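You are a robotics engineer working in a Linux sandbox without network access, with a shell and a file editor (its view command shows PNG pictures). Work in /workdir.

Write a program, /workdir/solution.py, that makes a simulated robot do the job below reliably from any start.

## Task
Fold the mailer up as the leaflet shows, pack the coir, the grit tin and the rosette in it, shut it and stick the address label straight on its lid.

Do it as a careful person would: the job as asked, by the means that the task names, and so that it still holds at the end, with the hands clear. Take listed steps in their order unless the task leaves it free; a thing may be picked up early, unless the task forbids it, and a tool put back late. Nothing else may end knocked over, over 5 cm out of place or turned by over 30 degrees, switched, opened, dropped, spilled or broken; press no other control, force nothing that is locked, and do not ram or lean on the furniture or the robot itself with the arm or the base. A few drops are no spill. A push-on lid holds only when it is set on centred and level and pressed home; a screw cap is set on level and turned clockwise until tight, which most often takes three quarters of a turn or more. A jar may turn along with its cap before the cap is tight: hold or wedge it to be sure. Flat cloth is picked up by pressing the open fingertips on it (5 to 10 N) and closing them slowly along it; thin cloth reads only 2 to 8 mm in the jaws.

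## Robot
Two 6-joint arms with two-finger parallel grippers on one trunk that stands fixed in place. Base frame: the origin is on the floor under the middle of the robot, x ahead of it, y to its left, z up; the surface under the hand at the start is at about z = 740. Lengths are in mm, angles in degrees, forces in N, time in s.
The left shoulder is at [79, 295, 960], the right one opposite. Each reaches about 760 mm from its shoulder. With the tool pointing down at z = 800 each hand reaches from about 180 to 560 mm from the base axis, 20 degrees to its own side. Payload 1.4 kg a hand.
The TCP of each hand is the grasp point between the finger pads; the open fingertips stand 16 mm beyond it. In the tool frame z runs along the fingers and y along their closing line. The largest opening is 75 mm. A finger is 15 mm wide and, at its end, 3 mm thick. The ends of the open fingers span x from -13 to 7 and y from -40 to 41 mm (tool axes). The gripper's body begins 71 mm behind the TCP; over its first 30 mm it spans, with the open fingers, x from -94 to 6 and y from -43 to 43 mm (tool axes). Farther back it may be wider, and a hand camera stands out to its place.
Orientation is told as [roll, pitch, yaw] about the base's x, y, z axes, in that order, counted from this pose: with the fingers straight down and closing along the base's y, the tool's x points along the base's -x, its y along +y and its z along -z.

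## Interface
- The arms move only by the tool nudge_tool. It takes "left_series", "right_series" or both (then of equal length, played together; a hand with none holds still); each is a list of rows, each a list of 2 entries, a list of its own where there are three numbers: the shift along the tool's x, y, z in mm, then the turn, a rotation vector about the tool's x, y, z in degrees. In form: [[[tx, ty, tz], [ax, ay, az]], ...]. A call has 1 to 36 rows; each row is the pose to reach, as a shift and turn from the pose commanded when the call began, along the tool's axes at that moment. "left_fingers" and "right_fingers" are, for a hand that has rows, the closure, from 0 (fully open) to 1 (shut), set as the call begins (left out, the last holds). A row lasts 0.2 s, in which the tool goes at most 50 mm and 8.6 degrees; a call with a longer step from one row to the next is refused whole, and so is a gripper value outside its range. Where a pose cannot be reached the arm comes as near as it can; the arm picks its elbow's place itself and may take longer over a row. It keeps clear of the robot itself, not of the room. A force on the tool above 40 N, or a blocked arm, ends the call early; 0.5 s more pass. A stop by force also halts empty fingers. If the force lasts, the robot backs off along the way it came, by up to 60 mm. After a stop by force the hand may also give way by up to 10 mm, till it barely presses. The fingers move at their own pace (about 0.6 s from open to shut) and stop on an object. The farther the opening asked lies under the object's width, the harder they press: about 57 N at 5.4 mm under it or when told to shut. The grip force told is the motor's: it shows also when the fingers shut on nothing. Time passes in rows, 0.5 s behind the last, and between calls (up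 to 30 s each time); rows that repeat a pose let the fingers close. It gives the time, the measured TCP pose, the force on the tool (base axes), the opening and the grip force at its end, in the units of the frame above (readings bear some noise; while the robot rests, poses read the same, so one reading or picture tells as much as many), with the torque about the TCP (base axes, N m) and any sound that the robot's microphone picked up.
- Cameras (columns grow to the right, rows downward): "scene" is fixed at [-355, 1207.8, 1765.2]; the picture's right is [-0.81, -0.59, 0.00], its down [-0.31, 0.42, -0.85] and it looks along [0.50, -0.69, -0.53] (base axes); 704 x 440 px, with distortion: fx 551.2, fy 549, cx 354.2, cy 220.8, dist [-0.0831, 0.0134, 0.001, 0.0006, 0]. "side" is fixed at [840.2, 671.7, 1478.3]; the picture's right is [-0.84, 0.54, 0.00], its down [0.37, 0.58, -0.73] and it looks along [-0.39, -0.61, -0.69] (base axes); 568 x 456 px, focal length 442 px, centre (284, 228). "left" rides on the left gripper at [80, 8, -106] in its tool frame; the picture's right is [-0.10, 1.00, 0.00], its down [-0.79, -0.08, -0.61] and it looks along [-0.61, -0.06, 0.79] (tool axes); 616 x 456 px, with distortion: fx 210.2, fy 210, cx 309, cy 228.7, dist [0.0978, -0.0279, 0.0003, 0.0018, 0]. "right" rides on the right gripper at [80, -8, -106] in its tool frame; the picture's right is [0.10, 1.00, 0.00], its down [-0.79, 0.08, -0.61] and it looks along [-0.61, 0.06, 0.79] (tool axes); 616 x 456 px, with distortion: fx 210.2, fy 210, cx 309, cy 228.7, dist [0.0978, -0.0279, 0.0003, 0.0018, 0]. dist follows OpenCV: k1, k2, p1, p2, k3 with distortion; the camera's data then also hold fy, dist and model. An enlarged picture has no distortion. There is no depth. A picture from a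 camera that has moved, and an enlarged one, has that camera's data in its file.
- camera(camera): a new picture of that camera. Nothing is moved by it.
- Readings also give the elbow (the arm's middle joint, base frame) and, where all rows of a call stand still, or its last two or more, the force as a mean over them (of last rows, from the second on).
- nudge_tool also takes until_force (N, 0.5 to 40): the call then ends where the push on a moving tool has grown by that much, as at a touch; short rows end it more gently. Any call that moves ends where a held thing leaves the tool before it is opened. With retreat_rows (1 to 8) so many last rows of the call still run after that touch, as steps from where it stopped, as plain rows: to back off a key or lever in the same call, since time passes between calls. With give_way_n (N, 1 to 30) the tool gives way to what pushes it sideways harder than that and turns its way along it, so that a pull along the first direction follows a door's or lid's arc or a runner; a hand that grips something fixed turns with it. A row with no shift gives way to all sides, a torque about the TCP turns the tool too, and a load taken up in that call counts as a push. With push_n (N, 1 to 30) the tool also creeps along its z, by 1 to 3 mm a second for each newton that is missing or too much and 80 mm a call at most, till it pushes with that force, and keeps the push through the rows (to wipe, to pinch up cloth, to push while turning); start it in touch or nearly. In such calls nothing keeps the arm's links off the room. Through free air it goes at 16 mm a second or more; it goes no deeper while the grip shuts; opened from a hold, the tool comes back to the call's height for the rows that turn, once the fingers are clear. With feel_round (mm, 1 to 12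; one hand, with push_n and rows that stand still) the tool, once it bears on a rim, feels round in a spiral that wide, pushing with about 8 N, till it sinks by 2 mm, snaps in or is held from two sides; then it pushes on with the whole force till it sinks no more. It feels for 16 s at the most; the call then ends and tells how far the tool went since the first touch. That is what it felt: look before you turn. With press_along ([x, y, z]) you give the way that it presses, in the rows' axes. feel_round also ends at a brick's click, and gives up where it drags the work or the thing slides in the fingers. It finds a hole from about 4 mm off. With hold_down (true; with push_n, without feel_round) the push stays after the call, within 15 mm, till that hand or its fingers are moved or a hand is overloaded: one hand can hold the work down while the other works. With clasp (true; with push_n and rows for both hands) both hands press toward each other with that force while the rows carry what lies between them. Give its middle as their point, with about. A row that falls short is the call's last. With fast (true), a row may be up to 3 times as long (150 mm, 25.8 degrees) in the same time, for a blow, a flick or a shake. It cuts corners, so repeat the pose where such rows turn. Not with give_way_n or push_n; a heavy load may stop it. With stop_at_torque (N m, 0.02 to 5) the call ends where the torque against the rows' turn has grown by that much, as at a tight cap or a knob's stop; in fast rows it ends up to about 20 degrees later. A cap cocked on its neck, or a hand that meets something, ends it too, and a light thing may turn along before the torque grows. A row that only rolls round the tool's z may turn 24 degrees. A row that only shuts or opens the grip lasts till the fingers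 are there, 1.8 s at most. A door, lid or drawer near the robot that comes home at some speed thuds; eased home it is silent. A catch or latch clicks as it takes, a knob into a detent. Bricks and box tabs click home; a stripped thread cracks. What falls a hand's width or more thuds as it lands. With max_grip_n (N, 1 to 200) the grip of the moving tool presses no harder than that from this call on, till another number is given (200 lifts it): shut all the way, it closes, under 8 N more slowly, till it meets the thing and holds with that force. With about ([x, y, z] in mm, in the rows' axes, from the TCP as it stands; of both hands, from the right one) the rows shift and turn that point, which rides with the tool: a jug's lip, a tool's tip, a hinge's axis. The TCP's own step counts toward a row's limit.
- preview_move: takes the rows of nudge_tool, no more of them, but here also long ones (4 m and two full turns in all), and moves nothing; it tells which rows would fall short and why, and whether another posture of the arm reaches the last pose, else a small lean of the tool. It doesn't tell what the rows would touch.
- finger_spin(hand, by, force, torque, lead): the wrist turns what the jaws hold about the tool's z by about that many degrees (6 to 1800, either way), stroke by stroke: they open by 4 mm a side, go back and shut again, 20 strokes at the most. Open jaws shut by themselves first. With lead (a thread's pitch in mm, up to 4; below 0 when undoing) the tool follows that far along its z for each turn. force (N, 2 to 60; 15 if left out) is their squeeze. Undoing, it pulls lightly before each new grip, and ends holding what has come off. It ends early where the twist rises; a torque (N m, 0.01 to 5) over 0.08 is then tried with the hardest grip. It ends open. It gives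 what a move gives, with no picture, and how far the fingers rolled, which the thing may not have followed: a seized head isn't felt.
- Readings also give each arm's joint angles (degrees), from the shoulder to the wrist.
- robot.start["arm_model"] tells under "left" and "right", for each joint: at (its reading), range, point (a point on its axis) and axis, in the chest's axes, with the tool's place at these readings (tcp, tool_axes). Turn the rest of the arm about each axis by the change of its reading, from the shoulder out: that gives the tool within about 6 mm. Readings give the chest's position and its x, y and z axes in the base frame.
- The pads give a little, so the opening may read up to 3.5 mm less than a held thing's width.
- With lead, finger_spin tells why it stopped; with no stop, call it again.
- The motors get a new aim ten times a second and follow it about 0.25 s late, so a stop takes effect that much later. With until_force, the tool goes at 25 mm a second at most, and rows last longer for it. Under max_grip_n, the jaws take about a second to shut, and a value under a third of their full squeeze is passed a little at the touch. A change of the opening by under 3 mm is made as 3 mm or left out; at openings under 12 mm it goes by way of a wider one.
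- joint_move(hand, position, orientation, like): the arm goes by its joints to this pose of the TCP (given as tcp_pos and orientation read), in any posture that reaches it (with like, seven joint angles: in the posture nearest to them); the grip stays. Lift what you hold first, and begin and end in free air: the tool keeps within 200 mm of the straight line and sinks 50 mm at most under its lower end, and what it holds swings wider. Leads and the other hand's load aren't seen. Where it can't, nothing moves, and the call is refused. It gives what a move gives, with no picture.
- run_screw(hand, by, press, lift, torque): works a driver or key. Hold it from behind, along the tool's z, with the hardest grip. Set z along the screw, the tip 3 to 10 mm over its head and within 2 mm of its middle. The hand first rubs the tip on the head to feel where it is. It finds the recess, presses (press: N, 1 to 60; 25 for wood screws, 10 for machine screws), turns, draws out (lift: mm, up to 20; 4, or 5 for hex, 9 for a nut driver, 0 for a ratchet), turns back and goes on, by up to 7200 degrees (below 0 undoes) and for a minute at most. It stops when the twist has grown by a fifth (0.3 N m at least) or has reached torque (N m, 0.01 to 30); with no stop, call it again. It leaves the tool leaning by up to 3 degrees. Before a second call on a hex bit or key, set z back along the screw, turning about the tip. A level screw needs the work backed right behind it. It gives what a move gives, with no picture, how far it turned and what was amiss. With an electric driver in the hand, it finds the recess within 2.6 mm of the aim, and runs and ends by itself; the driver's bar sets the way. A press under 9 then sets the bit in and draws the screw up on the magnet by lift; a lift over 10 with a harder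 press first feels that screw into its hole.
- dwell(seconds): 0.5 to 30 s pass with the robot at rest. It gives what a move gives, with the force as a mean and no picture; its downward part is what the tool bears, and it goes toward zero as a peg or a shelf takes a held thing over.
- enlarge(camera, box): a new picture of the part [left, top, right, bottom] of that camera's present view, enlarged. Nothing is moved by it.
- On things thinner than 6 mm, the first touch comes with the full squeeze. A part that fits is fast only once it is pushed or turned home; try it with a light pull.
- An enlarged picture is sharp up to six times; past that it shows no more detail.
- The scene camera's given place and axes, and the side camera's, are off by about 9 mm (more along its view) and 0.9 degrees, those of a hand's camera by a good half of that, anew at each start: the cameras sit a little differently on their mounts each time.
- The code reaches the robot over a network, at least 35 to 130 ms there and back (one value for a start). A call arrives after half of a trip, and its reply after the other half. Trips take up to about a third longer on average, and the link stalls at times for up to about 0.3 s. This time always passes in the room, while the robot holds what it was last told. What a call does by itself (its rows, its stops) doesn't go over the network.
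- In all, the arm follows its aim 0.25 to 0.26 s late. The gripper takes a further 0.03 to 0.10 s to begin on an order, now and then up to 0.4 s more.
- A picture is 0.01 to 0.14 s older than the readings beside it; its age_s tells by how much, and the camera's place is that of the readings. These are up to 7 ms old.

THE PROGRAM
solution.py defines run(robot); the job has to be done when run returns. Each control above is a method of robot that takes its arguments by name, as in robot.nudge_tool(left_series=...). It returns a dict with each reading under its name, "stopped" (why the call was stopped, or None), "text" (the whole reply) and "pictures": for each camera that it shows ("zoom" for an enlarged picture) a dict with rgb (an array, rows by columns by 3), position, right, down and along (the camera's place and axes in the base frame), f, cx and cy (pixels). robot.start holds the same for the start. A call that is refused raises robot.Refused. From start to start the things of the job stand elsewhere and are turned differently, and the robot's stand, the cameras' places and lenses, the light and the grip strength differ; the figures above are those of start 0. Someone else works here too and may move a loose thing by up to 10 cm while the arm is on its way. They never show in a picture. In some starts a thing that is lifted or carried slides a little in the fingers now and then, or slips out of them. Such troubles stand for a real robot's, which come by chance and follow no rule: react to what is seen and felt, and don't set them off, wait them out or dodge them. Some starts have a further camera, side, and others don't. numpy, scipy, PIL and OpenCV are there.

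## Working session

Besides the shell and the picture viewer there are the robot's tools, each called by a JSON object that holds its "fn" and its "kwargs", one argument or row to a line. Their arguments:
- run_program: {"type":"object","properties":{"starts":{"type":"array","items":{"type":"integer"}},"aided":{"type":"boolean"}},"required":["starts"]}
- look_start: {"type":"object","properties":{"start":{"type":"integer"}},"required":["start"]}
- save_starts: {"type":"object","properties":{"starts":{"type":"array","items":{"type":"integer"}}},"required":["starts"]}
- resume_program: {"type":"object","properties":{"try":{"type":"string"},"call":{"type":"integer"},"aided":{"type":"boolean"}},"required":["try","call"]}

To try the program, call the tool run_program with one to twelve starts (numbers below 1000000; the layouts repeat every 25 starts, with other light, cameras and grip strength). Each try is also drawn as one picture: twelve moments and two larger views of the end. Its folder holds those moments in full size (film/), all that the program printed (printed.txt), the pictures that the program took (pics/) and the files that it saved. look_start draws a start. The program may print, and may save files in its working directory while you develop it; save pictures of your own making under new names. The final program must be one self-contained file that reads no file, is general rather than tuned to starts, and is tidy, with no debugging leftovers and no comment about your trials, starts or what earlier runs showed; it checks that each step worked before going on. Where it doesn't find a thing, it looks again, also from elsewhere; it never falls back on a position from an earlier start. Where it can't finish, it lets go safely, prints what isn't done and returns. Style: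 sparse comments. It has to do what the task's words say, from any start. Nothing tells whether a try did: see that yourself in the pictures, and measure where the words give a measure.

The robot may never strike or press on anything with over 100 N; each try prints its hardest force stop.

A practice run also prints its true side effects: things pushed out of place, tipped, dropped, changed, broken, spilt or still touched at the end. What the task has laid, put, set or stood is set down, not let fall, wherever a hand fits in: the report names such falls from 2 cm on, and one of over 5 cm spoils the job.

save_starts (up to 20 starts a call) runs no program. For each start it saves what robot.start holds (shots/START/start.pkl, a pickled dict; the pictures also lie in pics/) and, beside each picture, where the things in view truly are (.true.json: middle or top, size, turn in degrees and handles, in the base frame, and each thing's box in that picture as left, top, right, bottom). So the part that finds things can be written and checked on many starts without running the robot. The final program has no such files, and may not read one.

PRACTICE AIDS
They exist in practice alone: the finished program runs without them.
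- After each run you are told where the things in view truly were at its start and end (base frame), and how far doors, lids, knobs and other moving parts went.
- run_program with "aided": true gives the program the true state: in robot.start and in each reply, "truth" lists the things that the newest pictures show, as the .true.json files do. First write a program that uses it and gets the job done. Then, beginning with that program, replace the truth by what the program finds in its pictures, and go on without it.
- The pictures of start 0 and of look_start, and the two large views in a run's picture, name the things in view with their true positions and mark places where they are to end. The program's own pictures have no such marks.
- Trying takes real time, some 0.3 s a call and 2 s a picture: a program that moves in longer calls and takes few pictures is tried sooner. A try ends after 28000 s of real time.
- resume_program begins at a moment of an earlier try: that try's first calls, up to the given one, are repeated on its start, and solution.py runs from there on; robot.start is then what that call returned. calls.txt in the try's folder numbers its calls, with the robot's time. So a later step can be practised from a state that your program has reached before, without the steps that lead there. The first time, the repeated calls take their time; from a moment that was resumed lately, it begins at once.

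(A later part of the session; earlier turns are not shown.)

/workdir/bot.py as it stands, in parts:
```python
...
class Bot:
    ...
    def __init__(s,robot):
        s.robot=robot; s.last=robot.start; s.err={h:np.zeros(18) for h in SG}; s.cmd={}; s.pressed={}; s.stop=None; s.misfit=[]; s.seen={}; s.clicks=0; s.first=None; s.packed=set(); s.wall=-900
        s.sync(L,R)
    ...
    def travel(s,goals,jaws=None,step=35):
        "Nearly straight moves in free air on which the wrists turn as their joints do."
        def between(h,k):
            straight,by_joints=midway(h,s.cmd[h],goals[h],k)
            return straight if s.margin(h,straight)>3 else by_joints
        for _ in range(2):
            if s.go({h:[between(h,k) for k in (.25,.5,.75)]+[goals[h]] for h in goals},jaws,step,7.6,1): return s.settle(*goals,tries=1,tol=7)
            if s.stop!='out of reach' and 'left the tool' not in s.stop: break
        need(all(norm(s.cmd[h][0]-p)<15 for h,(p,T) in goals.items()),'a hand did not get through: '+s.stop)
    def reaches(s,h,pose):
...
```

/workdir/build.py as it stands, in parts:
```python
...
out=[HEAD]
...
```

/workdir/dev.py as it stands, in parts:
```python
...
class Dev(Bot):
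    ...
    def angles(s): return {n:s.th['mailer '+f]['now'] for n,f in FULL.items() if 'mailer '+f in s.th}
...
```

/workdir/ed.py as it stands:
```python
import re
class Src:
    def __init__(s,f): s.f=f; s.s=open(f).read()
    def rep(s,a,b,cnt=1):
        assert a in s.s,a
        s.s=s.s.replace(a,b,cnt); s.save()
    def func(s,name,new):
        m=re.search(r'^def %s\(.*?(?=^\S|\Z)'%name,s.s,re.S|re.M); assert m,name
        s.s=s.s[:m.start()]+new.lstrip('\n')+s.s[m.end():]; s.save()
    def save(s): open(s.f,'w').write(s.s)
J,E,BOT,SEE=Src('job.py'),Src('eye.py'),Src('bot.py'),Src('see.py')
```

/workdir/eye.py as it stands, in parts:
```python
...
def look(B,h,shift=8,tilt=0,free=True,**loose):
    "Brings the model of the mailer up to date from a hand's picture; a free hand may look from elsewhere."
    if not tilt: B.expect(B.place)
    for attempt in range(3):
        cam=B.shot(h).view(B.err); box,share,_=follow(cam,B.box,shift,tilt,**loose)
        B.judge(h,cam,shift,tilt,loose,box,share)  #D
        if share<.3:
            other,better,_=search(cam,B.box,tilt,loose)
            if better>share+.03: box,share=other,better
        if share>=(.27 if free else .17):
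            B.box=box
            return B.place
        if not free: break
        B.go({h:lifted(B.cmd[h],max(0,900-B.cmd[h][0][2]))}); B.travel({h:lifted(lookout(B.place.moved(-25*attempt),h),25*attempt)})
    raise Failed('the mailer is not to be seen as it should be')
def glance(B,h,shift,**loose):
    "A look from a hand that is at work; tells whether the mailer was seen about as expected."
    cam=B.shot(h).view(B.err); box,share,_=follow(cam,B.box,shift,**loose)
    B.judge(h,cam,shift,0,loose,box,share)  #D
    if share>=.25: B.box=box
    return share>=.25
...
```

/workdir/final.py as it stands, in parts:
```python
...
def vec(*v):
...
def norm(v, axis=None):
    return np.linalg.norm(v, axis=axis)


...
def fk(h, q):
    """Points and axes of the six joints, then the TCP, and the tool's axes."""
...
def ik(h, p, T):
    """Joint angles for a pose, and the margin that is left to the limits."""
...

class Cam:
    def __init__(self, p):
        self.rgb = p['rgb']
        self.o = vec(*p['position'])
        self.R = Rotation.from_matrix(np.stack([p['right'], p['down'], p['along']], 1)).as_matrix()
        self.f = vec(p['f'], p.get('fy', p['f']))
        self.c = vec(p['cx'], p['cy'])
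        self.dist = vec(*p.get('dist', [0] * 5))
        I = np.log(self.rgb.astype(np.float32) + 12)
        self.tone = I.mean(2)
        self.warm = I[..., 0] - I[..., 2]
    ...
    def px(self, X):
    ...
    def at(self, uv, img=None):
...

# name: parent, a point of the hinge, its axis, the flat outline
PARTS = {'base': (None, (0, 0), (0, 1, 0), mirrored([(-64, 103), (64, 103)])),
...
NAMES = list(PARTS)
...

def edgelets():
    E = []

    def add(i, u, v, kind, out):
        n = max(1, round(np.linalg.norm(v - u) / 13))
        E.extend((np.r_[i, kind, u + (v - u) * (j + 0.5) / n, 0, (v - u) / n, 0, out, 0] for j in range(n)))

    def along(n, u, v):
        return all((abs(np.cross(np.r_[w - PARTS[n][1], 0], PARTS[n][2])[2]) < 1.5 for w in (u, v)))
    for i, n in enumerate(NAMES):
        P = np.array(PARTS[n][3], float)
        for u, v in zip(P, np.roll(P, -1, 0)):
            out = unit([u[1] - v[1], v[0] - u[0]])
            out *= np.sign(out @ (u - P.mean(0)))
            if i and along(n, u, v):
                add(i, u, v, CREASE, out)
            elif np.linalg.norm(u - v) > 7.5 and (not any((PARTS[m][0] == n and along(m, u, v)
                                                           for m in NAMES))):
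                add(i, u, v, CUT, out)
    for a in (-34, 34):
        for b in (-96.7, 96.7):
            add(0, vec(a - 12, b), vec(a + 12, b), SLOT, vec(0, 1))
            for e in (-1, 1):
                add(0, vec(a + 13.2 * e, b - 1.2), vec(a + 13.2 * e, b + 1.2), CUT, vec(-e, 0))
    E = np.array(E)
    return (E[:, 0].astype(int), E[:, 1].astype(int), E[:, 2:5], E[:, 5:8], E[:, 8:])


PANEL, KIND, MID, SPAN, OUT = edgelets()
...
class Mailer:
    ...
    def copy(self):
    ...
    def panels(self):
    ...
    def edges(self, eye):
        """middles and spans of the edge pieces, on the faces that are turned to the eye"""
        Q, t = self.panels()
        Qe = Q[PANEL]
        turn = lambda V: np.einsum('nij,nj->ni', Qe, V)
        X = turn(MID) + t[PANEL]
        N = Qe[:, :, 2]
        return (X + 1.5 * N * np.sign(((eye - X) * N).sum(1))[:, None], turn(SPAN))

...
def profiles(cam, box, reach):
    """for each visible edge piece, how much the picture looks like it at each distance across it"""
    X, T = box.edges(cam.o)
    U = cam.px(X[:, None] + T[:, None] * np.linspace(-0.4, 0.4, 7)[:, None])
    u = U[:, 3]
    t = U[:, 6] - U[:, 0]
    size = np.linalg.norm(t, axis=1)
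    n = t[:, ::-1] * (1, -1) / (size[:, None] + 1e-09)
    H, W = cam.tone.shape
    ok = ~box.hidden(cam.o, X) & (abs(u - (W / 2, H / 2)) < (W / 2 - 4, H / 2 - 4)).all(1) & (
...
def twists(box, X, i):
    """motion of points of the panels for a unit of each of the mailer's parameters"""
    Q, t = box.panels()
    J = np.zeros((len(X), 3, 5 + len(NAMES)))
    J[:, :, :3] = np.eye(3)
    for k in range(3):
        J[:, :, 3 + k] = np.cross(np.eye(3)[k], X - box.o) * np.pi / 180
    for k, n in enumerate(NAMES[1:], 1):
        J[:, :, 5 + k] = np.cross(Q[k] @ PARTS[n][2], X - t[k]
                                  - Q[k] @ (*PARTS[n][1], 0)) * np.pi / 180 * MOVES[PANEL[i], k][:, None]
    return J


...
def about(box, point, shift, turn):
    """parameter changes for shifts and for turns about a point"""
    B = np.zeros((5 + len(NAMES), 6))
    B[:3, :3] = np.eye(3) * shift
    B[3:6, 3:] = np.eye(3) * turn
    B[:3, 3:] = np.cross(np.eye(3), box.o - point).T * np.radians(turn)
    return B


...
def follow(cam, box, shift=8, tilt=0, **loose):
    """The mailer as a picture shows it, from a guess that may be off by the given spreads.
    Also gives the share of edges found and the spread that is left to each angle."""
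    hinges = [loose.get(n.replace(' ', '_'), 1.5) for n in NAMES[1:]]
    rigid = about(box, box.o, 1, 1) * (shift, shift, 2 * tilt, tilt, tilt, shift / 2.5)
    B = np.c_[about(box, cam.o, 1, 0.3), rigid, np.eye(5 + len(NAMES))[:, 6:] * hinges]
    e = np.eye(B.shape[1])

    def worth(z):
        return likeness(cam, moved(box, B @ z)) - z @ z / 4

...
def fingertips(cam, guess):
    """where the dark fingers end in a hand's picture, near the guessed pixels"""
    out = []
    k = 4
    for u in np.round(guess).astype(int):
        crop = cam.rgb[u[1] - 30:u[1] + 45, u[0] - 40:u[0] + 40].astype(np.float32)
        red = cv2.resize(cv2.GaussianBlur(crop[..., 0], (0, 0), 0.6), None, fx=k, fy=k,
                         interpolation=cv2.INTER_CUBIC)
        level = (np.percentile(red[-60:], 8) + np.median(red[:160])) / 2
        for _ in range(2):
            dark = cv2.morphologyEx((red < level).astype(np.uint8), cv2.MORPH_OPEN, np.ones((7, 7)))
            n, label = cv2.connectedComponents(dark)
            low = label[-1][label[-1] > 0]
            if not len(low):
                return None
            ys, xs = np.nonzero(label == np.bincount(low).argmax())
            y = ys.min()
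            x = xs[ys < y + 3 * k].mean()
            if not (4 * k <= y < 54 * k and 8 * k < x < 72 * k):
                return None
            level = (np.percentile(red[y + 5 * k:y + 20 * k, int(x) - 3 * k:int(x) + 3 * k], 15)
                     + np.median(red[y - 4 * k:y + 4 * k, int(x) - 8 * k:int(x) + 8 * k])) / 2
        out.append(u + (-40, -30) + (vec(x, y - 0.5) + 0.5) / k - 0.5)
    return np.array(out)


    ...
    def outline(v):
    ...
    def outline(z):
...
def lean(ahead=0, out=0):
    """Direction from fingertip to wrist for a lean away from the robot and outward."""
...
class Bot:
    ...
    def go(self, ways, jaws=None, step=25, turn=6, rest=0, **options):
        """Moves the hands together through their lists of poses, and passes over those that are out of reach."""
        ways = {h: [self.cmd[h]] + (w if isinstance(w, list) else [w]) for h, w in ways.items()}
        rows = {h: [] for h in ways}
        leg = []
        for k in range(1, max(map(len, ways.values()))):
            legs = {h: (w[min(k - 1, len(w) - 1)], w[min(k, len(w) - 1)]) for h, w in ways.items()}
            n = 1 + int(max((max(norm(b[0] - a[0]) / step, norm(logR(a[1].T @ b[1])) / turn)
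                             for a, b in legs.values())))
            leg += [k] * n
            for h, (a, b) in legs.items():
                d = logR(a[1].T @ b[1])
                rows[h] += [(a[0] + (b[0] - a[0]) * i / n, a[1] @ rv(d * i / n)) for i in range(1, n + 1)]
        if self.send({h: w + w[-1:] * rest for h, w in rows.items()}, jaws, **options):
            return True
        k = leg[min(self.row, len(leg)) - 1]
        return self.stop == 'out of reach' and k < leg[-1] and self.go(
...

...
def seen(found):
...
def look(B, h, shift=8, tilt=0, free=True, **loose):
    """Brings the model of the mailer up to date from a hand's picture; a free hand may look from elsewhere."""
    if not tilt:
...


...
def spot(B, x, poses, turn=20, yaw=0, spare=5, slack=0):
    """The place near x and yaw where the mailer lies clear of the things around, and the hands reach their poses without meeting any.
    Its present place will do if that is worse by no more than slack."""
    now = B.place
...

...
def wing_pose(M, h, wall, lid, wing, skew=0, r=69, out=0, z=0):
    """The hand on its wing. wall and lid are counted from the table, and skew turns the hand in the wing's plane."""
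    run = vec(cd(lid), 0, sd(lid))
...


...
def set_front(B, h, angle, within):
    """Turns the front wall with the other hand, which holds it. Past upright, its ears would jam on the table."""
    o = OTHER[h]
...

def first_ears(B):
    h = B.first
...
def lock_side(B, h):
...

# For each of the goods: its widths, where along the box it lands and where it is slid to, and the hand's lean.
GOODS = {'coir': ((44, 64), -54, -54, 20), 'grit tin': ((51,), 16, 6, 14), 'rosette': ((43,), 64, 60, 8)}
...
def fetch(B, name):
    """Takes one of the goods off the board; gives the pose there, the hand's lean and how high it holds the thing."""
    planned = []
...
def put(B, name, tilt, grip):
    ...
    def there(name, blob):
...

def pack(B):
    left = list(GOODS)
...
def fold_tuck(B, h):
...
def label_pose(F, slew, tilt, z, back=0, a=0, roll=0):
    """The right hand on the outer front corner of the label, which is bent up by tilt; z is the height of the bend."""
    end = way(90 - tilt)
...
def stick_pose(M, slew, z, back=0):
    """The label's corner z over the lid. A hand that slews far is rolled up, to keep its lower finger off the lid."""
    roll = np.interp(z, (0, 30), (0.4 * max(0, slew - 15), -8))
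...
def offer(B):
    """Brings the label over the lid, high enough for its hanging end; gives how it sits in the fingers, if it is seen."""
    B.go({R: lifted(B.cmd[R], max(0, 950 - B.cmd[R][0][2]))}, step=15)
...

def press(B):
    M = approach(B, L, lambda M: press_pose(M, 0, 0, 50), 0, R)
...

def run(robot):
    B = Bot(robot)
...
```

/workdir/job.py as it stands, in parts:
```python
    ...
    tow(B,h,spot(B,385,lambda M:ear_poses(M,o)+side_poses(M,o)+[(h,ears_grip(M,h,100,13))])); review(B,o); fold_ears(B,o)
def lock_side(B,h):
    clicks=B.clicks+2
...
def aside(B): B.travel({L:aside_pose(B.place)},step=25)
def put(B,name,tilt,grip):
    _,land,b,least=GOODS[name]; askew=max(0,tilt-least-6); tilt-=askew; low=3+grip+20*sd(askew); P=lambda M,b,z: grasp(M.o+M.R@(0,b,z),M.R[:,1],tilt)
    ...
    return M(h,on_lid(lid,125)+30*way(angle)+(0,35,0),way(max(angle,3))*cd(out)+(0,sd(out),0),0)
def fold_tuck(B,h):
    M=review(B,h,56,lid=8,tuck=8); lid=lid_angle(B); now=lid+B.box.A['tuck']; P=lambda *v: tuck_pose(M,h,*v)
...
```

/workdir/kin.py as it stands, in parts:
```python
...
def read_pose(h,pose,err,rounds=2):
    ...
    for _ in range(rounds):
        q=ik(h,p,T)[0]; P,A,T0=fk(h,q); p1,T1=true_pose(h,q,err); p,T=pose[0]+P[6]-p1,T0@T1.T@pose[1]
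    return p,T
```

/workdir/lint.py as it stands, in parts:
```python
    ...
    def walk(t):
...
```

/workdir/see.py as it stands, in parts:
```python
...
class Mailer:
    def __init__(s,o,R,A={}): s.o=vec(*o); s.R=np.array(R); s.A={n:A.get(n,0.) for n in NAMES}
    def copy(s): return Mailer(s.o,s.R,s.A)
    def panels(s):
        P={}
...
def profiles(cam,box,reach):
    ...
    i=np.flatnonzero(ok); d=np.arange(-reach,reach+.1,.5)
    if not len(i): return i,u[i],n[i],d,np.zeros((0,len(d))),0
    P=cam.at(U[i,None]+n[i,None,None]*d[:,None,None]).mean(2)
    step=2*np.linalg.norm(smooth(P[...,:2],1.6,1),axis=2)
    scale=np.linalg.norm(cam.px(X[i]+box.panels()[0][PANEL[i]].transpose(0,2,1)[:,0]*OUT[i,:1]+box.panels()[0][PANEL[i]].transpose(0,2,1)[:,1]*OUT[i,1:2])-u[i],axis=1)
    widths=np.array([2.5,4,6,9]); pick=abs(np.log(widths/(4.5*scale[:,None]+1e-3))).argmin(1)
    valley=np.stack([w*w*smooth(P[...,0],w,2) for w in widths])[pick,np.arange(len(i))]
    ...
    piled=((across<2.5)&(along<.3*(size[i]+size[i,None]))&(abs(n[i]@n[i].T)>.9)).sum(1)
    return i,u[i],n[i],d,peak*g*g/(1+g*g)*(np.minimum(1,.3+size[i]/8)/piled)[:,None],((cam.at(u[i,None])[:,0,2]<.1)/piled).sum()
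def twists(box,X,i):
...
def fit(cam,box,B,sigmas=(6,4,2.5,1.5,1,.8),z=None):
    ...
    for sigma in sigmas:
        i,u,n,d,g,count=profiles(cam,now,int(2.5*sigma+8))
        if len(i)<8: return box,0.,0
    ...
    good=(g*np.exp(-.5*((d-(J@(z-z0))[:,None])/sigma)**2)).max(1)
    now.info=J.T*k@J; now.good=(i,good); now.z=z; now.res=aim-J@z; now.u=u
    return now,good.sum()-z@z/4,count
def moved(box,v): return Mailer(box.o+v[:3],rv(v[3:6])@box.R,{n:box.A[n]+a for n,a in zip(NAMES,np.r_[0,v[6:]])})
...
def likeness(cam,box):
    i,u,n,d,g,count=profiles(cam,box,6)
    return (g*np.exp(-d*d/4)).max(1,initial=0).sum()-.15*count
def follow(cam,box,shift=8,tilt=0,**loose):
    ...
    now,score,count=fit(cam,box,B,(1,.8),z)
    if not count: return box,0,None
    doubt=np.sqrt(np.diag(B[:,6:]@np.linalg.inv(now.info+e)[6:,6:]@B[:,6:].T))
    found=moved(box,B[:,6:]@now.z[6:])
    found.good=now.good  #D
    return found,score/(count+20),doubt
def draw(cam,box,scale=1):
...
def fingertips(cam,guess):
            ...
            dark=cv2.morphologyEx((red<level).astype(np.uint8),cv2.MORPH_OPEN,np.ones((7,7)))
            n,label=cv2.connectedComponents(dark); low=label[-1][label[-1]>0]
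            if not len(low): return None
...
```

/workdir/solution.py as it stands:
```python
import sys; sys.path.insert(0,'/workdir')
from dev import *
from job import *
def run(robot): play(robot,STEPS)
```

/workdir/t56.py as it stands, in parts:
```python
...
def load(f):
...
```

```bash
cd /workdir && cat > e6.py <<'E'
from ed import *
BOT.rep("Moves the hands together through their lists of poses, and passes over those that are out of reach.","Moves the hands together through their poses, passing over those that are out of reach.")
E.rep("Brings the model of the mailer up to date from a hand's picture; a free hand may look from elsewhere.","Updates the model of the mailer from a hand's picture; a free hand may look from elsewhere.")
J.rep('''The place near x and yaw where the mailer lies clear of the things around, and the hands reach their poses without meeting any.
    Its present place will do if that is worse by no more than slack.''','''The place near x and yaw where the mailer and the hands are clear of the things around, and the
    poses are within reach. The present place will do if it is worse by no more than slack.''')
J.rep("The hand on its wing. wall and lid are counted from the table, and skew turns the hand in the wing's plane.","The hand on its wing; wall and lid count from the table, and skew turns it in the wing's plane.")
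J.rep("Turns the front wall with the other hand, which holds it. Past upright, its ears would jam on the table.","The other hand turns the front wall. Past upright, its ears would jam on the table.")
J.rep("# For each of the goods: its widths, where along the box it lands and where it is slid to, and the hand's lean.","# For each of the goods: its widths, where in the box it lands and is slid to, and the hand's lean.")
J.rep("Takes one of the goods off the board; gives the pose there, the hand's lean and how high it holds the thing.","Takes a thing off the board; gives the pose there, the hand's lean and the height of its grip.")
J.rep("The right hand on the outer front corner of the label, which is bent up by tilt; z is the height of the bend.","The right hand on the label's outer front corner, which is bent up by tilt at the height z.")
J.rep("The label's corner z over the lid. A hand that slews far is rolled up, to keep its lower finger off the lid.","The label's corner z over the lid. A hand that slews far is rolled, to keep it off the lid.")
J.rep("Brings the label over the lid, high enough for its hanging end; gives how it sits in the fingers, if it is seen.","Brings the label over the lid; gives how it sits in the fingers, if it is seen there.")
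SEE.rep('"middles and spans of the edge pieces, on the faces that are turned to the eye"','"Middles and spans of the edge pieces, on the faces that are turned to the eye."')
SEE.rep('"for each visible edge piece, how much the picture looks like it at each distance across it"','"For each visible edge piece, how much the picture looks like it at each distance across it."')
SEE.rep('"motion of points of the panels for a unit of each of the mailer\'s parameters"','"How points of the panels move for a unit of each of the mailer\'s parameters."')
SEE.rep('"parameter changes for shifts and for turns about a point"','"Parameter changes for shifts and for turns about a point."')
SEE.rep('"where the dark fingers end in a hand\'s picture, near the guessed pixels"','"Where the dark fingers end in a hand\'s picture, near the guessed pixels."')
SEE.rep("# name: parent, a point of the hinge, its axis, the flat outline","# For each panel: its parent, a point of its hinge, the hinge's axis and the flat outline.")
SEE.rep('''    scale=np.linalg.norm(cam.px(X[i]+box.panels()[0][PANEL[i]].transpose(0,2,1)[:,0]*OUT[i,:1]+box.panels()[0][PANEL[i]].transpose(0,2,1)[:,1]*OUT[i,1:2])-u[i],axis=1)
''','''    outward=np.einsum('nij,nj->ni',box.panels()[0][PANEL[i]],OUT[i]); scale=norm(cam.px(X[i]+outward)-u[i],1)
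''')
SEE.rep('''    now.info=J.T*k@J; now.good=(i,good); now.z=z; now.res=aim-J@z; now.u=u
''','''    now.z=z
    now.good=(i,good)  #D
''')
SEE.rep('''    """The mailer as a picture shows it, from a guess that may be off by the given spreads.
    Also gives the share of edges found and the spread that is left to each angle."""''','''    "The mailer as a picture shows it and the share of edges found, from a guess with these spreads."''')
SEE.rep('''    if not count: return box,0,None
    doubt=np.sqrt(np.diag(B[:,6:]@np.linalg.inv(now.info+e)[6:,6:]@B[:,6:].T))
''','''    if not count: return box,0
''')
SEE.rep("return found,score/(count+20),doubt","return found,score/(count+20)")
E.rep("box,share,_=follow(cam,B.box,shift,tilt,**loose)","box,share=follow(cam,B.box,shift,tilt,**loose)")
E.rep("other,better,_=search","other,better=search")
E.rep("box,share,_=follow(cam,B.box,shift,**loose)","box,share=follow(cam,B.box,shift,**loose)")
SEE.rep("    def copy(s): return Mailer(s.o,s.R,s.A)\n","    def copy(s): return Mailer(s.o,s.R,s.A)  #D\n")
SEE.rep("def __init__(s,o,R,A={}): s.o=vec(*o); s.R=np.array(R); s.A={n:A.get(n,0.) for n in NAMES}",'''"The mailer's place, axes and hinge angles."
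    def __init__(s,o,R,angles=()): s.o=vec(*o); s.R=np.array(R); s.A=dict.fromkeys(NAMES,0.)|dict(angles)''')
SEE.rep('''class Cam:
''','''class Cam:
    "A picture and its camera."
''')
SEE.s=re.sub(r'np\.linalg\.norm\(([^()]*(?:\([^()]*(?:\([^()]*\))?[^()]*\))?[^()]*?),axis=(\d)\)',r'norm(\1,\2)',SEE.s).replace('np.linalg.norm(','norm('); SEE.save()
E
python3 e6.py; python3 build.py; python3 - <<'E'
import ast,re,collections
src=open('/workdir/final.py').read(); t=ast.parse(src)
words=collections.Counter(re.findall(r'[A-Za-z_]\w*',src))
for n in ast.walk(t):
    if isinstance(n,(ast.FunctionDef,ast.ClassDef)) and words[n.name]<2: print('unused def',n.name)
    if isinstance(n,ast.Attribute) and isinstance(n.ctx,ast.Store) and words[n.attr]<2: print('unused attr',n.attr)
for n in t.body:
    if isinstance(n,ast.Assign):
        for x in ast.walk(n.targets[0]):
            if isinstance(x,ast.Name) and words[x.id]<2: print('unused const',x.id)
for f in ast.walk(t):
    if isinstance(f,ast.FunctionDef):
        st={x.id for x in ast.walk(f) if isinstance(x,ast.Name) and isinstance(x.ctx,ast.Store)}|{a.arg for a in f.args.args}; ld={x.id for x in ast.walk(f) if isinstance(x,ast.Name) and isinstance(x.ctx,ast.Load)}
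        if st-ld-{'_','self'}: print('unused in',f.name,st-ld-{'_','self'})
print([f.name for f in t.body if isinstance(f,ast.FunctionDef) and not ast.get_docstring(f) and f.end_lineno-f.lineno>6])
E
grep -n "print(\|open(\|truth\|judge\|sabot" final.py; grep -n "norm(" see.py | cut -c1-150 | head -30; python3 -m pyflakes final.py 2>&1 | head
```

```text
2415 lines; 0 long
unused def __call__
unused in read_pose {'A'}
unused in fit {'u'}
unused in likeness {'n', 'i', 'u'}
unused in fingertips {'n'}
unused in travel {'T'}
['edgelets', 'fold_ears', 'hold_side', 'first_ears', 'second_ears', 'lock_side', 'second_side', 'put', 'pack', 'fold_wing', 'fold_tuck', 'press', 'run']
484:    """Outlines of the patches that have a thing's colour, judged against the wood's."""
2410:            print(todo[0] + ':', trouble)
2413:        print('not done:', '; '.join(todo))
48:        n=max(1,round(norm(v-u)/13))
56:            elif norm(u-v)>7.5 and not any(PARTS[m][0]==n and along(m,u,v) for m in NAMES): add(i,u,v,CUT,out)
65:    P=np.array(P,float); N=(np.roll(P,-1,0)-P)[:,::-1]*(1,-1); N/=norm(N,1)[:,None]
85:        out=np.zeros(len(X),bool); far=norm(X-eye,1)
95:    size=norm(t,1); n=t[:,::-1]*(1,-1)/(size[:,None]+1e-9); H,W=cam.tone.shape
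100:    step=2*norm(smooth(P[...,:2],1.6,1),2)
101:    outward=np.einsum('nij,nj->ni',box.panels()[0][PANEL[i]],OUT[i]); scale=norm(cam.px(X[i]+outward)-u[i],1)
152:    starts=[0*e[0]]+[g*e[k] for k in (6,7,9,10,11) for g in (-1.3,1.3) if norm(B[:,k])>2]
195:    G=np.dstack(np.gradient(cv2.GaussianBlur(V[...,1],(0,0),1.2))); G*=(cv2.dilate(V[...,2],np.ones((3,3)))<.1)[...,None]/(norm(G,2)[...,None]+.03
204:        if all(norm(vec(*f[1:])-b[1:])>12 for b in best): best.append(f)
224:        X=cam.on(blob.mean(0),z+shape[:,2].mean()); scale=norm(X-cam.o)/cam.f[0]; reach=(blob@FAN.T).max(0)
245:        if cv2.contourArea(blob)>1500 and norm(blob.mean(0)-first.mean(0))<70:
python3.13: No module named pyflakes
```

```bash
cd /workdir && cat > e7.py <<'E'
from ed import *
K=Src('kin.py')
K.rep("q=ik(h,p,T)[0]; P,A,T0=fk(h,q)","q=ik(h,p,T)[0]; P,_,T0=fk(h,q)")
SEE.rep("        i,u,n,d,g,count=profiles(cam,now,int(2.5*sigma+8))","        i,n,d,g,count=profiles(cam,now,int(2.5*sigma+8))")
SEE.rep("    i,u,n,d,g,count=profiles(cam,box,6)","    _,_,d,g,count=profiles(cam,box,6)")
SEE.rep("if not len(i): return i,u[i],n[i],d,","if not len(i): return i,n[i],d,")
SEE.rep("    return i,u[i],n[i],d,peak*g*g/(1+g*g)*(np.minimum(1,.3+size[i]/8)/piled)[:,None],((cam.at(u[i,None])[:,0,2]<.1)/piled).sum()","""    weight=np.minimum(1,.3+size[i]/8)/piled; in_view=((cam.at(u[i,None])[:,0,2]<.1)/piled).sum()
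    return i,n[i],d,peak*g*g/(1+g*g)*weight[:,None],in_view""")
SEE.rep("n,label=cv2.connectedComponents(dark); low","label=cv2.connectedComponents(dark)[1]; low")
SEE.rep("def edgelets():\n",'def edgelets():\n    "The cuts, creases and slots in short pieces: panel, kind, middle, span and outward normal."\n')
BOT.rep("for h,(p,T) in goals.items()),'a hand did not","for h,(p,_) in goals.items()),'a hand did not")
BOT.rep("s.stop=None; s.misfit=[]; s.seen={}; s.clicks=0; s.first=None; s.packed=set(); s.wall=-900","s.stop=None; s.row=0; s.misfit=[]; s.clicks=0\n        s.box=None; s.seen={}; s.things=[]; s.wall=-900; s.first=None; s.packed=set(); s.slew=0")
doc=lambda head,text: J.rep(head+'\n',head+'\n    "'+text+'"\n')
doc("def first_ears(B):","Folds the ears on the free hand's side, which then holds them together.")
doc("def lock_side(B,h):","Stands a side wall up and rolls its inner wall till the tabs click.")
doc("def put(B,name,tilt,grip):","Sets the held thing down in the box, beside those that are there.")
doc("def pack(B):","Carries the goods to the box till all of them are seen in it.")
doc("def fold_tuck(B,h):","Bends the tuck flap in and the lid back, so that the lid springs to upright.")
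doc("def press(B):","Dabs the label down all over and checks that it lies straight.")
doc("def run(robot):","Works through the steps; after a failure it lets go, looks again and repeats the step.")
E
python3 e7.py; grep -n "profiles(" *.py | grep -v "^final\|^e7" | cut -c1-100; python3 build.py; cat > t60.py <<'E'
import pickle,sys,time,numpy as np
import final as F, importlib.util
sys.path.insert(0,'keep'); import see_182 as S
for n in ('449','464','503'):
    h,rgb,o,R_,f_,c,dist,box,shift,tilt,loose,true,_=pickle.load(open('runs/182_start123/looks/%s.pkl'%n,'rb')); out=[]
    for m in (S,F):
        cam=m.Cam(dict(rgb=rgb,position=o,right=R_[:,0],down=R_[:,1],along=R_[:,2],f=f_[0],fy=f_[1],cx=c[0],cy=c[1],dist=dist))
        r=m.follow(cam,m.Mailer(box.o,box.R,box.A),shift,tilt,**loose); out.append((r[0].o.round(3),round(r[1],4),round(r[0].A['lid'],3)))
    print(out)
import glob
start=pickle.load(open(sorted(glob.glob('shots/*/start.pkl'))[0],'rb'))
class Mock:
    class Refused(Exception): pass
    def __init__(s): s.start=start; s.n=0
    def __getattr__(s,name):
        def call(**k): s.n+=1; return dict(start,stopped=None,text='')
        return call
t=time.time(); r=Mock(); F.run(r); print(r.n,time.time()-t)
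E
python3 t60.py; python3 t9.py 14 | cut -c1-300
```

```text
see.py:93:def profiles(cam,box,reach):
see.py:125:        i,n,d,g,count=profiles(cam,now,int(2.5*sigma+8))
see.py:144:    _,_,d,g,count=profiles(cam,box,6)
2428 lines; 0 long
[(array([401.44 ,  12.138, 740.   ]), np.float64(0.575), np.float64(-3.541)), (array([401.44 ,  12.138, 740.   ]), np.float64(0.575), np.float64(-3.541))]
[(array([401.541,  11.136, 740.   ]), np.float64(0.4986), np.float64(45.385)), (array([401.541,  11.136, 740.   ]), np.float64(0.4986), np.float64(45.385))]
[(array([478.71 ,   8.462, 740.   ]), np.float64(0.4218), np.float64(73.095)), (array([478.71 ,   8.462, 740.   ]), np.float64(0.4218), np.float64(73.095))]
finding the things: not found: grit tin, rosette
finding the things: not found: grit tin, rosette
finding the things: not found: grit tin, rosette
not done: finding the things; raising the back wall; the front wall, the ears and the first side wall; the second side wall; setting the box down; packing; shutting the box; sticking the label on; pressing the label down
189 37.8170952796936
14 l 310,60,-0 405,20,4 392,24,20 385,20,4 385,40,-4 385,0,-0 404,10,-0 404,14,2 410,0,28 |  |  |  | wall (99, 'anchor:296R')
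```

```bash
cd /workdir && cp final.py solution.py && for m in job eye bot see kin; do cp $m.py keep/${m}_183.py; done; cp final.py keep/final_183.py; sed -n 1,40p solution.py; tail -42 solution.py
```

```text
"""Folds a mailer, packs three goods in it, shuts it and labels it.

The flat blank serves as a calibration target for both arms. From then on, a hinged model of the
mailer is fitted to the hand cameras' pictures, and all moves are planned in the mailer's own axes.
"""
import re

import cv2
import numpy as np
from scipy.ndimage import gaussian_filter1d
from scipy.optimize import least_squares
from scipy.spatial.transform import Rotation


# ---- The arms ----

L, R = ('left', 'right')
SG = {L: 1, R: -1}
OTHER = {L: R, R: L}
TABLE = 740.0


def vec(*v):
    return np.array(v, float)


def norm(v, axis=None):
    return np.linalg.norm(v, axis=axis)


def unit(v):
    return np.asarray(v, float) / norm(v)


def sd(a):
    return np.sin(np.radians(a))


def cd(a):
    return np.cos(np.radians(a))
        return
    A = B.box.A
    B.expect(B.place)
    loose = dict(back=15, lid=12, left_wing=15, right_wing=15, tuck=12)
    if A['front'] > 15 and max(A['left inner'], A['right inner']) < 80:
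        A['front'] = 45
        loose.update(front=20, left_front_ear=15, right_front_ear=15)
    if A['tuck'] > 70 and lid_angle(B) < 82:
        A['lid'] -= lid_angle(B) / 2
        A['tuck'] *= 0.57
        loose.update(lid=18, tuck=22)
    for h in (OTHER[B.first], B.first):
        review(B, h, shift=18, **loose)


STEPS = {'finding the things': [prepare], 'raising the back wall': [take_wing, raise_back, crease_back],
         'the front wall, the ears and the first side wall': [
             raise_front, first_ears, second_ears, first_side], 'the second side wall': [second_side],
         'setting the box down': [to_packing], 'packing': [pack], 'shutting the box': [fold_flaps, shut_box],
         'sticking the label on': [turn_box, peel, stick], 'pressing the label down': [press]}


def run(robot):
    """Works through the steps; after a failure it lets go, looks again and repeats the step."""
    B = Bot(robot)
    todo = list(STEPS)
    failures = 0
    while todo and failures < 3:
        try:
            if failures:
                release(B)
                take_stock(B)
            for stage in STEPS[todo[0]]:
                stage(B)
            todo.pop(0)
            failures = 0
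        except Exception as trouble:
            print(todo[0] + ':', trouble)
            failures += 1
    if todo:
        print('not done:', '; '.join(todo))
        release(B)
```

{"fn": "run_program", "kwargs": {
  "starts": [1000,1001,1002,1003,1004,1005,1006,1007,1008,1009,1010,1011]
}}

```text
start 1000: the program ran to its end; ended at 1080 s after 615 calls; force stops 0; side effects: none; picture: runs/183_start1000/film.png
truly, at the start (base frame, mm): mailer middle [409.0, 52.0, 741.0], turned -87.0 degrees; coir middle [541.0, 293.0, 760.0], turned 160.0 degrees; mailer inside top [413.0, 53.0, 743.0], turned -87.0 degrees; grit tin middle [570.0, 373.0, 760.0], turned 160.0 degrees; rosette middle [600.0, 451.0, 766.0], turned 160.0 degrees; address label middle [496.0, -267.0, 815.0], turned -108.0 degrees; mailer right front ear middle [320.0, -82.0, 741.0], turned to -0.0 degrees (shut 90.0, open 0.0); mailer front wall middle [311.0, 47.0, 741.0], turned to 0.0 degrees (shut 90.0, open 0.0); mailer right outer wall middle [417.0, -85.0, 741.0], turned to 0.0 degrees (shut 90.0, open 0.0); mailer right wall top middle [419.0, -123.0, 741.0], turned to 0.0 degrees (shut 90.0, open 0.0); mailer right inner wall middle [421.0, -160.0, 741.0], turned to 0.0 degrees (shut 90.0, open 0.0); mailer left front ear middle [305.0, 175.0, 741.0], turned to -0.0 degrees (shut 90.0, open 0.0); mailer right back ear middle [514.0, -71.0, 741.0], turned to 0.0 degrees (shut 90.0, open 0.0); mailer back wall middle [508.0, 58.0, 741.0], turned to -0.0 degrees (shut 90.0, open 0.0); mailer left outer wall middle [402.0, 190.0, 741.0], turned to 0.0 degrees (shut 90.0, open 0.0); mailer left wall top middle [400.0, 228.0, 741.0], turned to 0.0 degrees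 (shut 90.0, open 0.0)
truly, at the end (base frame, mm): mailer middle [412.0, -8.0, 741.0], turned -70.0 degrees; coir middle [426.0, -65.0, 754.0], turned 109.0 degrees; mailer inside top [416.0, -7.0, 743.0], turned -70.0 degrees; grit tin middle [411.0, -9.0, 754.0], turned 154.0 degrees; rosette middle [386.0, 56.0, 760.0], turned 109.0 degrees; address label middle [410.0, -9.0, 811.0], turned -69.0 degrees; mailer left wall top middle [377.0, 86.0, 811.0], turned to 88.1 degrees (shut 90.0, open 0.0); mailer right wall top middle [447.0, -102.0, 811.0], turned to 78.6 degrees (shut 90.0, open 0.0); mailer right front ear middle [413.0, -114.0, 775.0], turned to 89.6 degrees (shut 90.0, open 0.0); mailer left front ear middle [344.0, 74.0, 775.0], turned to 89.6 degrees (shut 90.0, open 0.0); mailer left outer wall middle [376.0, 89.0, 776.0], turned to 89.6 degrees (shut 90.0, open 0.0); mailer left lid wing middle [381.0, 79.0, 782.0], turned to 89.2 degrees (shut 90.0, open 0.0); mailer left inner wall middle [379.0, 82.0, 777.0], turned to 91.3 degrees (shut 90.0, open 0.0); mailer right outer wall middle [448.0, -105.0, 776.0], turned to 89.7 degrees (shut 90.0, open 0.0); mailer right lid wing middle [444.0, -95.0, 782.0], turned to 89.2 degrees (shut 90.0, open 0.0); mailer right inner wall middle [445.0, -99.0, 778.0], turned to 100.7 degrees (shut 90.0, open 0.0)
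truly, parts that move: mailer right front ear turns from 90 (shut) to 0 (open) degrees: -0 at the start, -2.8 to 169.4 on the way, 89.6 at the end; mailer front wall turns from 90 (shut) to 0 (open) degrees: 0 at the start, 0 to 90.8 on the way, 89.3 at the end; mailer right outer wall turns from 90 (shut) to 0 (open) degrees: 0 at the start, 0 to 90.4 on the way, 89.7 at the end; mailer right wall top turns from 90 (shut) to 0 (open) degrees: 0 at the start, 0 to 82.3 on the way, 78.6 at the end; mailer right inner wall turns from 90 (shut) to 0 (open) degrees: 0 at the start, 0 to 111.5 on the way, 100.7 at the end; mailer left front ear turns from 90 (shut) to 0 (open) degrees: -0 at the start, -0 to 172 on the way, 89.6 at the end; mailer right back ear turns from 90 (shut) to 0 (open) degrees: 0 at the start, -78.8 to 172 on the way, 89.6 at the end; mailer back wall turns from 90 (shut) to 0 (open) degrees: -0 at the start, -0.1 to 163 on the way, 91.1 at the end

start 1001: the program ran to its end; ended at 942 s after 566 calls; force stops 2, the hardest at 45 N; side effects: none; picture: runs/183_start1001/film.png
truly, at the start (base frame, mm): mailer middle [318.0, 11.0, 741.0], turned -90.0 degrees; coir middle [345.0, 336.0, 760.0], turned 78.0 degrees; mailer inside top [322.0, 11.0, 743.0], turned -90.0 degrees; grit tin middle [428.0, 317.0, 760.0], turned 78.0 degrees; rosette middle [509.0, 298.0, 766.0], turned 78.0 degrees; address label middle [383.0, -396.0, 815.0], turned -59.0 degrees; mailer front wall middle [219.0, 11.0, 741.0], turned to 0.0 degrees (shut 90.0, open 0.0); mailer right front ear middle [220.0, -118.0, 741.0], turned to -0.0 degrees (shut 90.0, open 0.0); mailer right outer wall middle [317.0, -127.0, 741.0], turned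 to 0.0 degrees (shut 90.0, open 0.0); mailer left inner wall middle [318.0, 224.0, 741.0], turned to 0.0 degrees (shut 90.0, open 0.0); mailer right wall top middle [317.0, -165.0, 741.0], turned to 0.0 degrees (shut 90.0, open 0.0); mailer left wall top middle [318.0, 187.0, 741.0], turned to 0.0 degrees (shut 90.0, open 0.0); mailer back wall middle [416.0, 10.0, 741.0], turned to -0.0 degrees (shut 90.0, open 0.0); mailer left outer wall middle [318.0, 149.0, 741.0], turned to 0.0 degrees (shut 90.0, open 0.0); mailer right back ear middle [414.0, -118.0, 741.0], turned to 0.0 degrees (shut 90.0, open 0.0); mailer right inner wall middle [317.0, -202.0, 741.0], turned to 0.0 degrees (shut 90.0, open 0.0)
truly, at the end (base frame, mm): mailer middle [413.0, -7.0, 741.0], turned -71.0 degrees; coir middle [427.0, -56.0, 754.0], turned -72.0 degrees; mailer inside top [417.0, -6.0, 743.0], turned -71.0 degrees; grit tin middle [410.0, 1.0, 754.0], turned 67.0 degrees; rosette middle [387.0, 53.0, 760.0], turned 67.0 degrees; address label middle [412.0, -7.0, 810.0], turned -70.0 degrees; mailer left wall top middle [381.0, 88.0, 811.0], turned to 83.1 degrees (shut 90.0, open 0.0); mailer right wall top middle [445.0, -102.0, 811.0], turned to 77.1 degrees (shut 90.0, open 0.0); mailer right front ear middle [411.0, -113.0, 775.0], turned to 89.6 degrees (shut 90.0, open 0.0); mailer left front ear middle [347.0, 77.0, 775.0], turned to 89.6 degrees (shut 90.0, open 0.0); mailer left outer wall middle [380.0, 91.0, 776.0], turned to 89.6 degrees (shut 90.0, open 0.0); mailer left lid wing middle [384.0, 81.0, 782.0], turned to 89.2 degrees (shut 90.0, open 0.0); mailer left inner wall middle [382.0, 84.0, 777.0], turned to 96.3 degrees (shut 90.0, open 0.0); mailer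 right outer wall middle [446.0, -105.0, 776.0], turned to 89.7 degrees (shut 90.0, open 0.0); mailer right lid wing middle [443.0, -94.0, 782.0], turned to 89.2 degrees (shut 90.0, open 0.0); mailer right inner wall middle [444.0, -98.0, 778.0], turned to 102.2 degrees (shut 90.0, open 0.0)
truly, parts that move: mailer front wall turns from 90 (shut) to 0 (open) degrees: 0 at the start, 0 to 90.7 on the way, 89.3 at the end; mailer right front ear turns from 90 (shut) to 0 (open) degrees: -0 at the start, -1.3 to 165.1 on the way, 89.6 at the end; mailer right outer wall turns from 90 (shut) to 0 (open) degrees: 0 at the start, 0 to 90.4 on the way, 89.7 at the end; mailer left inner wall turns from 90 (shut) to 0 (open) degrees: 0 at the start, -0.1 to 108 on the way, 96.3 at the end; mailer right wall top turns from 90 (shut) to 0 (open) degrees: 0 at the start, 0 to 80.8 on the way, 77.1 at the end; mailer left wall top turns from 90 (shut) to 0 (open) degrees: 0 at the start, 0 to 98.1 on the way, 83.1 at the end; mailer back wall turns from 90 (shut) to 0 (open) degrees: -0 at the start, -0.1 to 162.7 on the way, 91 at the end; mailer left outer wall turns from 90 (shut) to 0 (open) degrees: 0 at the start, -0.2 to 90.4 on the way, 89.6 at the end

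start 1002: the program ran to its end; ended at 1023 s after 596 calls; force stops 1, the hardest at 46 N; side effects: none; picture: runs/183_start1002/film.png
truly, at the start (base frame, mm): mailer middle [303.0, 32.0, 741.0], turned -75.0 degrees; coir middle [327.0, 424.0, 760.0], turned 38.0 degrees; mailer inside top [307.0, 33.0, 743.0], turned -75.0 degrees; grit tin middle [380.0, 358.0, 760.0], turned 38.0 degrees; rosette middle [431.0, 291.0, 766.0], turned 38.0 degrees; address label middle [353.0, -352.0, 815.0], turned -96.0 degrees; mailer front wall middle [208.0, 6.0, 741.0], turned to 0.0 degrees (shut 90.0, open 0.0); goods board middle [380.0, 358.0, 744.0], turned 38.0 degrees; mailer left inner wall middle [248.0, 238.0, 741.0], turned to 0.0 degrees (shut 90.0, open 0.0); mailer right front ear middle [242.0, -118.0, 741.0], turned to -0.0 degrees (shut 90.0, open 0.0); mailer left wall top middle [258.0, 202.0, 741.0], turned to 0.0 degrees (shut 90.0, open 0.0); mailer right outer wall middle [338.0, -102.0, 741.0], turned to 0.0 degrees (shut 90.0, open 0.0); mailer left back ear middle [364.0, 181.0, 741.0], turned to 0.0 degrees (shut 90.0, open 0.0); mailer left outer wall middle [268.0, 165.0, 741.0], turned to 0.0 degrees (shut 90.0, open 0.0); mailer right wall top middle [348.0, -138.0, 741.0], turned to 0.0 degrees (shut 90.0, open 0.0); mailer back wall middle [398.0, 57.0, 741.0], turned to -0.0 degrees (shut 90.0, open 0.0)
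truly, at the end (base frame, mm): mailer middle [402.0, -10.0, 741.0], turned -78.0 degrees; coir middle [406.0, -54.0, 754.0], turned -77.0 degrees; mailer inside top [406.0, -9.0, 743.0], turned -78.0 degrees; grit tin middle [396.0, 4.0, 754.0], turned 6.0 degrees; rosette middle [384.0, 54.0, 760.0], turned 20.0 degrees; address label middle [400.0, -8.0, 810.0], turned -77.0 degrees; mailer left wall top middle [381.0, 88.0, 811.0], turned to 86.0 degrees (shut 90.0, open 0.0); mailer right wall top middle [423.0, -108.0, 811.0], turned to 75.5 degrees (shut 90.0, open 0.0); mailer right front ear middle [388.0, -115.0, 775.0], turned to 89.6 degrees (shut 90.0, open 0.0); label feeder middle [389.0, -355.0, 777.0], turned -95.0 degrees; mailer left front ear middle [346.0, 80.0, 775.0], turned to 89.6 degrees (shut 90.0, open 0.0); mailer left outer wall middle [380.0, 91.0, 776.0], turned to 89.6 degrees (shut 90.0, open 0.0); mailer right outer wall middle [423.0, -111.0, 776.0], turned to 89.8 degrees (shut 90.0, open 0.0); mailer left lid wing middle [383.0, 80.0, 782.0], turned to 89.2 degrees (shut 90.0, open 0.0); mailer right lid wing middle [421.0, -100.0, 782.0], turned to 89.2 degrees (shut 90.0, open 0.0); mailer left inner wall middle [382.0, 84.0, 777.0], turned to 93.4 degrees (shut 90.0, open 0.0)
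truly, parts that move: mailer front wall turns from 90 (shut) to 0 (open) degrees: 0 at the start, 0 to 90.3 on the way, 89.3 at the end; mailer left inner wall turns from 90 (shut) to 0 (open) degrees: 0 at the start, -0.2 to 111.8 on the way, 93.4 at the end; mailer right front ear turns from 90 (shut) to 0 (open) degrees: -0 at the start, -1.3 to 165.6 on the way, 89.6 at the end; mailer left wall top turns from 90 (shut) to 0 (open) degrees: 0 at the start, 0 to 99.2 on the way, 86 at the end; mailer right outer wall turns from 90 (shut) to 0 (open) degrees: 0 at the start, 0 to 90.4 on the way, 89.8 at the end; mailer left back ear turns from 90 (shut) to 0 (open) degrees: 0 at the start, -78.8 to 172 on the way, 89.6 at the end; mailer left outer wall turns from 90 (shut) to 0 (open) degrees: 0 at the start, -0.2 to 90.4 on the way, 89.6 at the end; mailer right wall top turns from 90 (shut) to 0 (open) degrees: 0 at the start, 0 to 80.1 on the way, 75.5 at the end

start 1003: the program ran to its end; ended at 975 s after 593 calls; force stops 0; side effects: none; picture: runs/183_start1003/film.png
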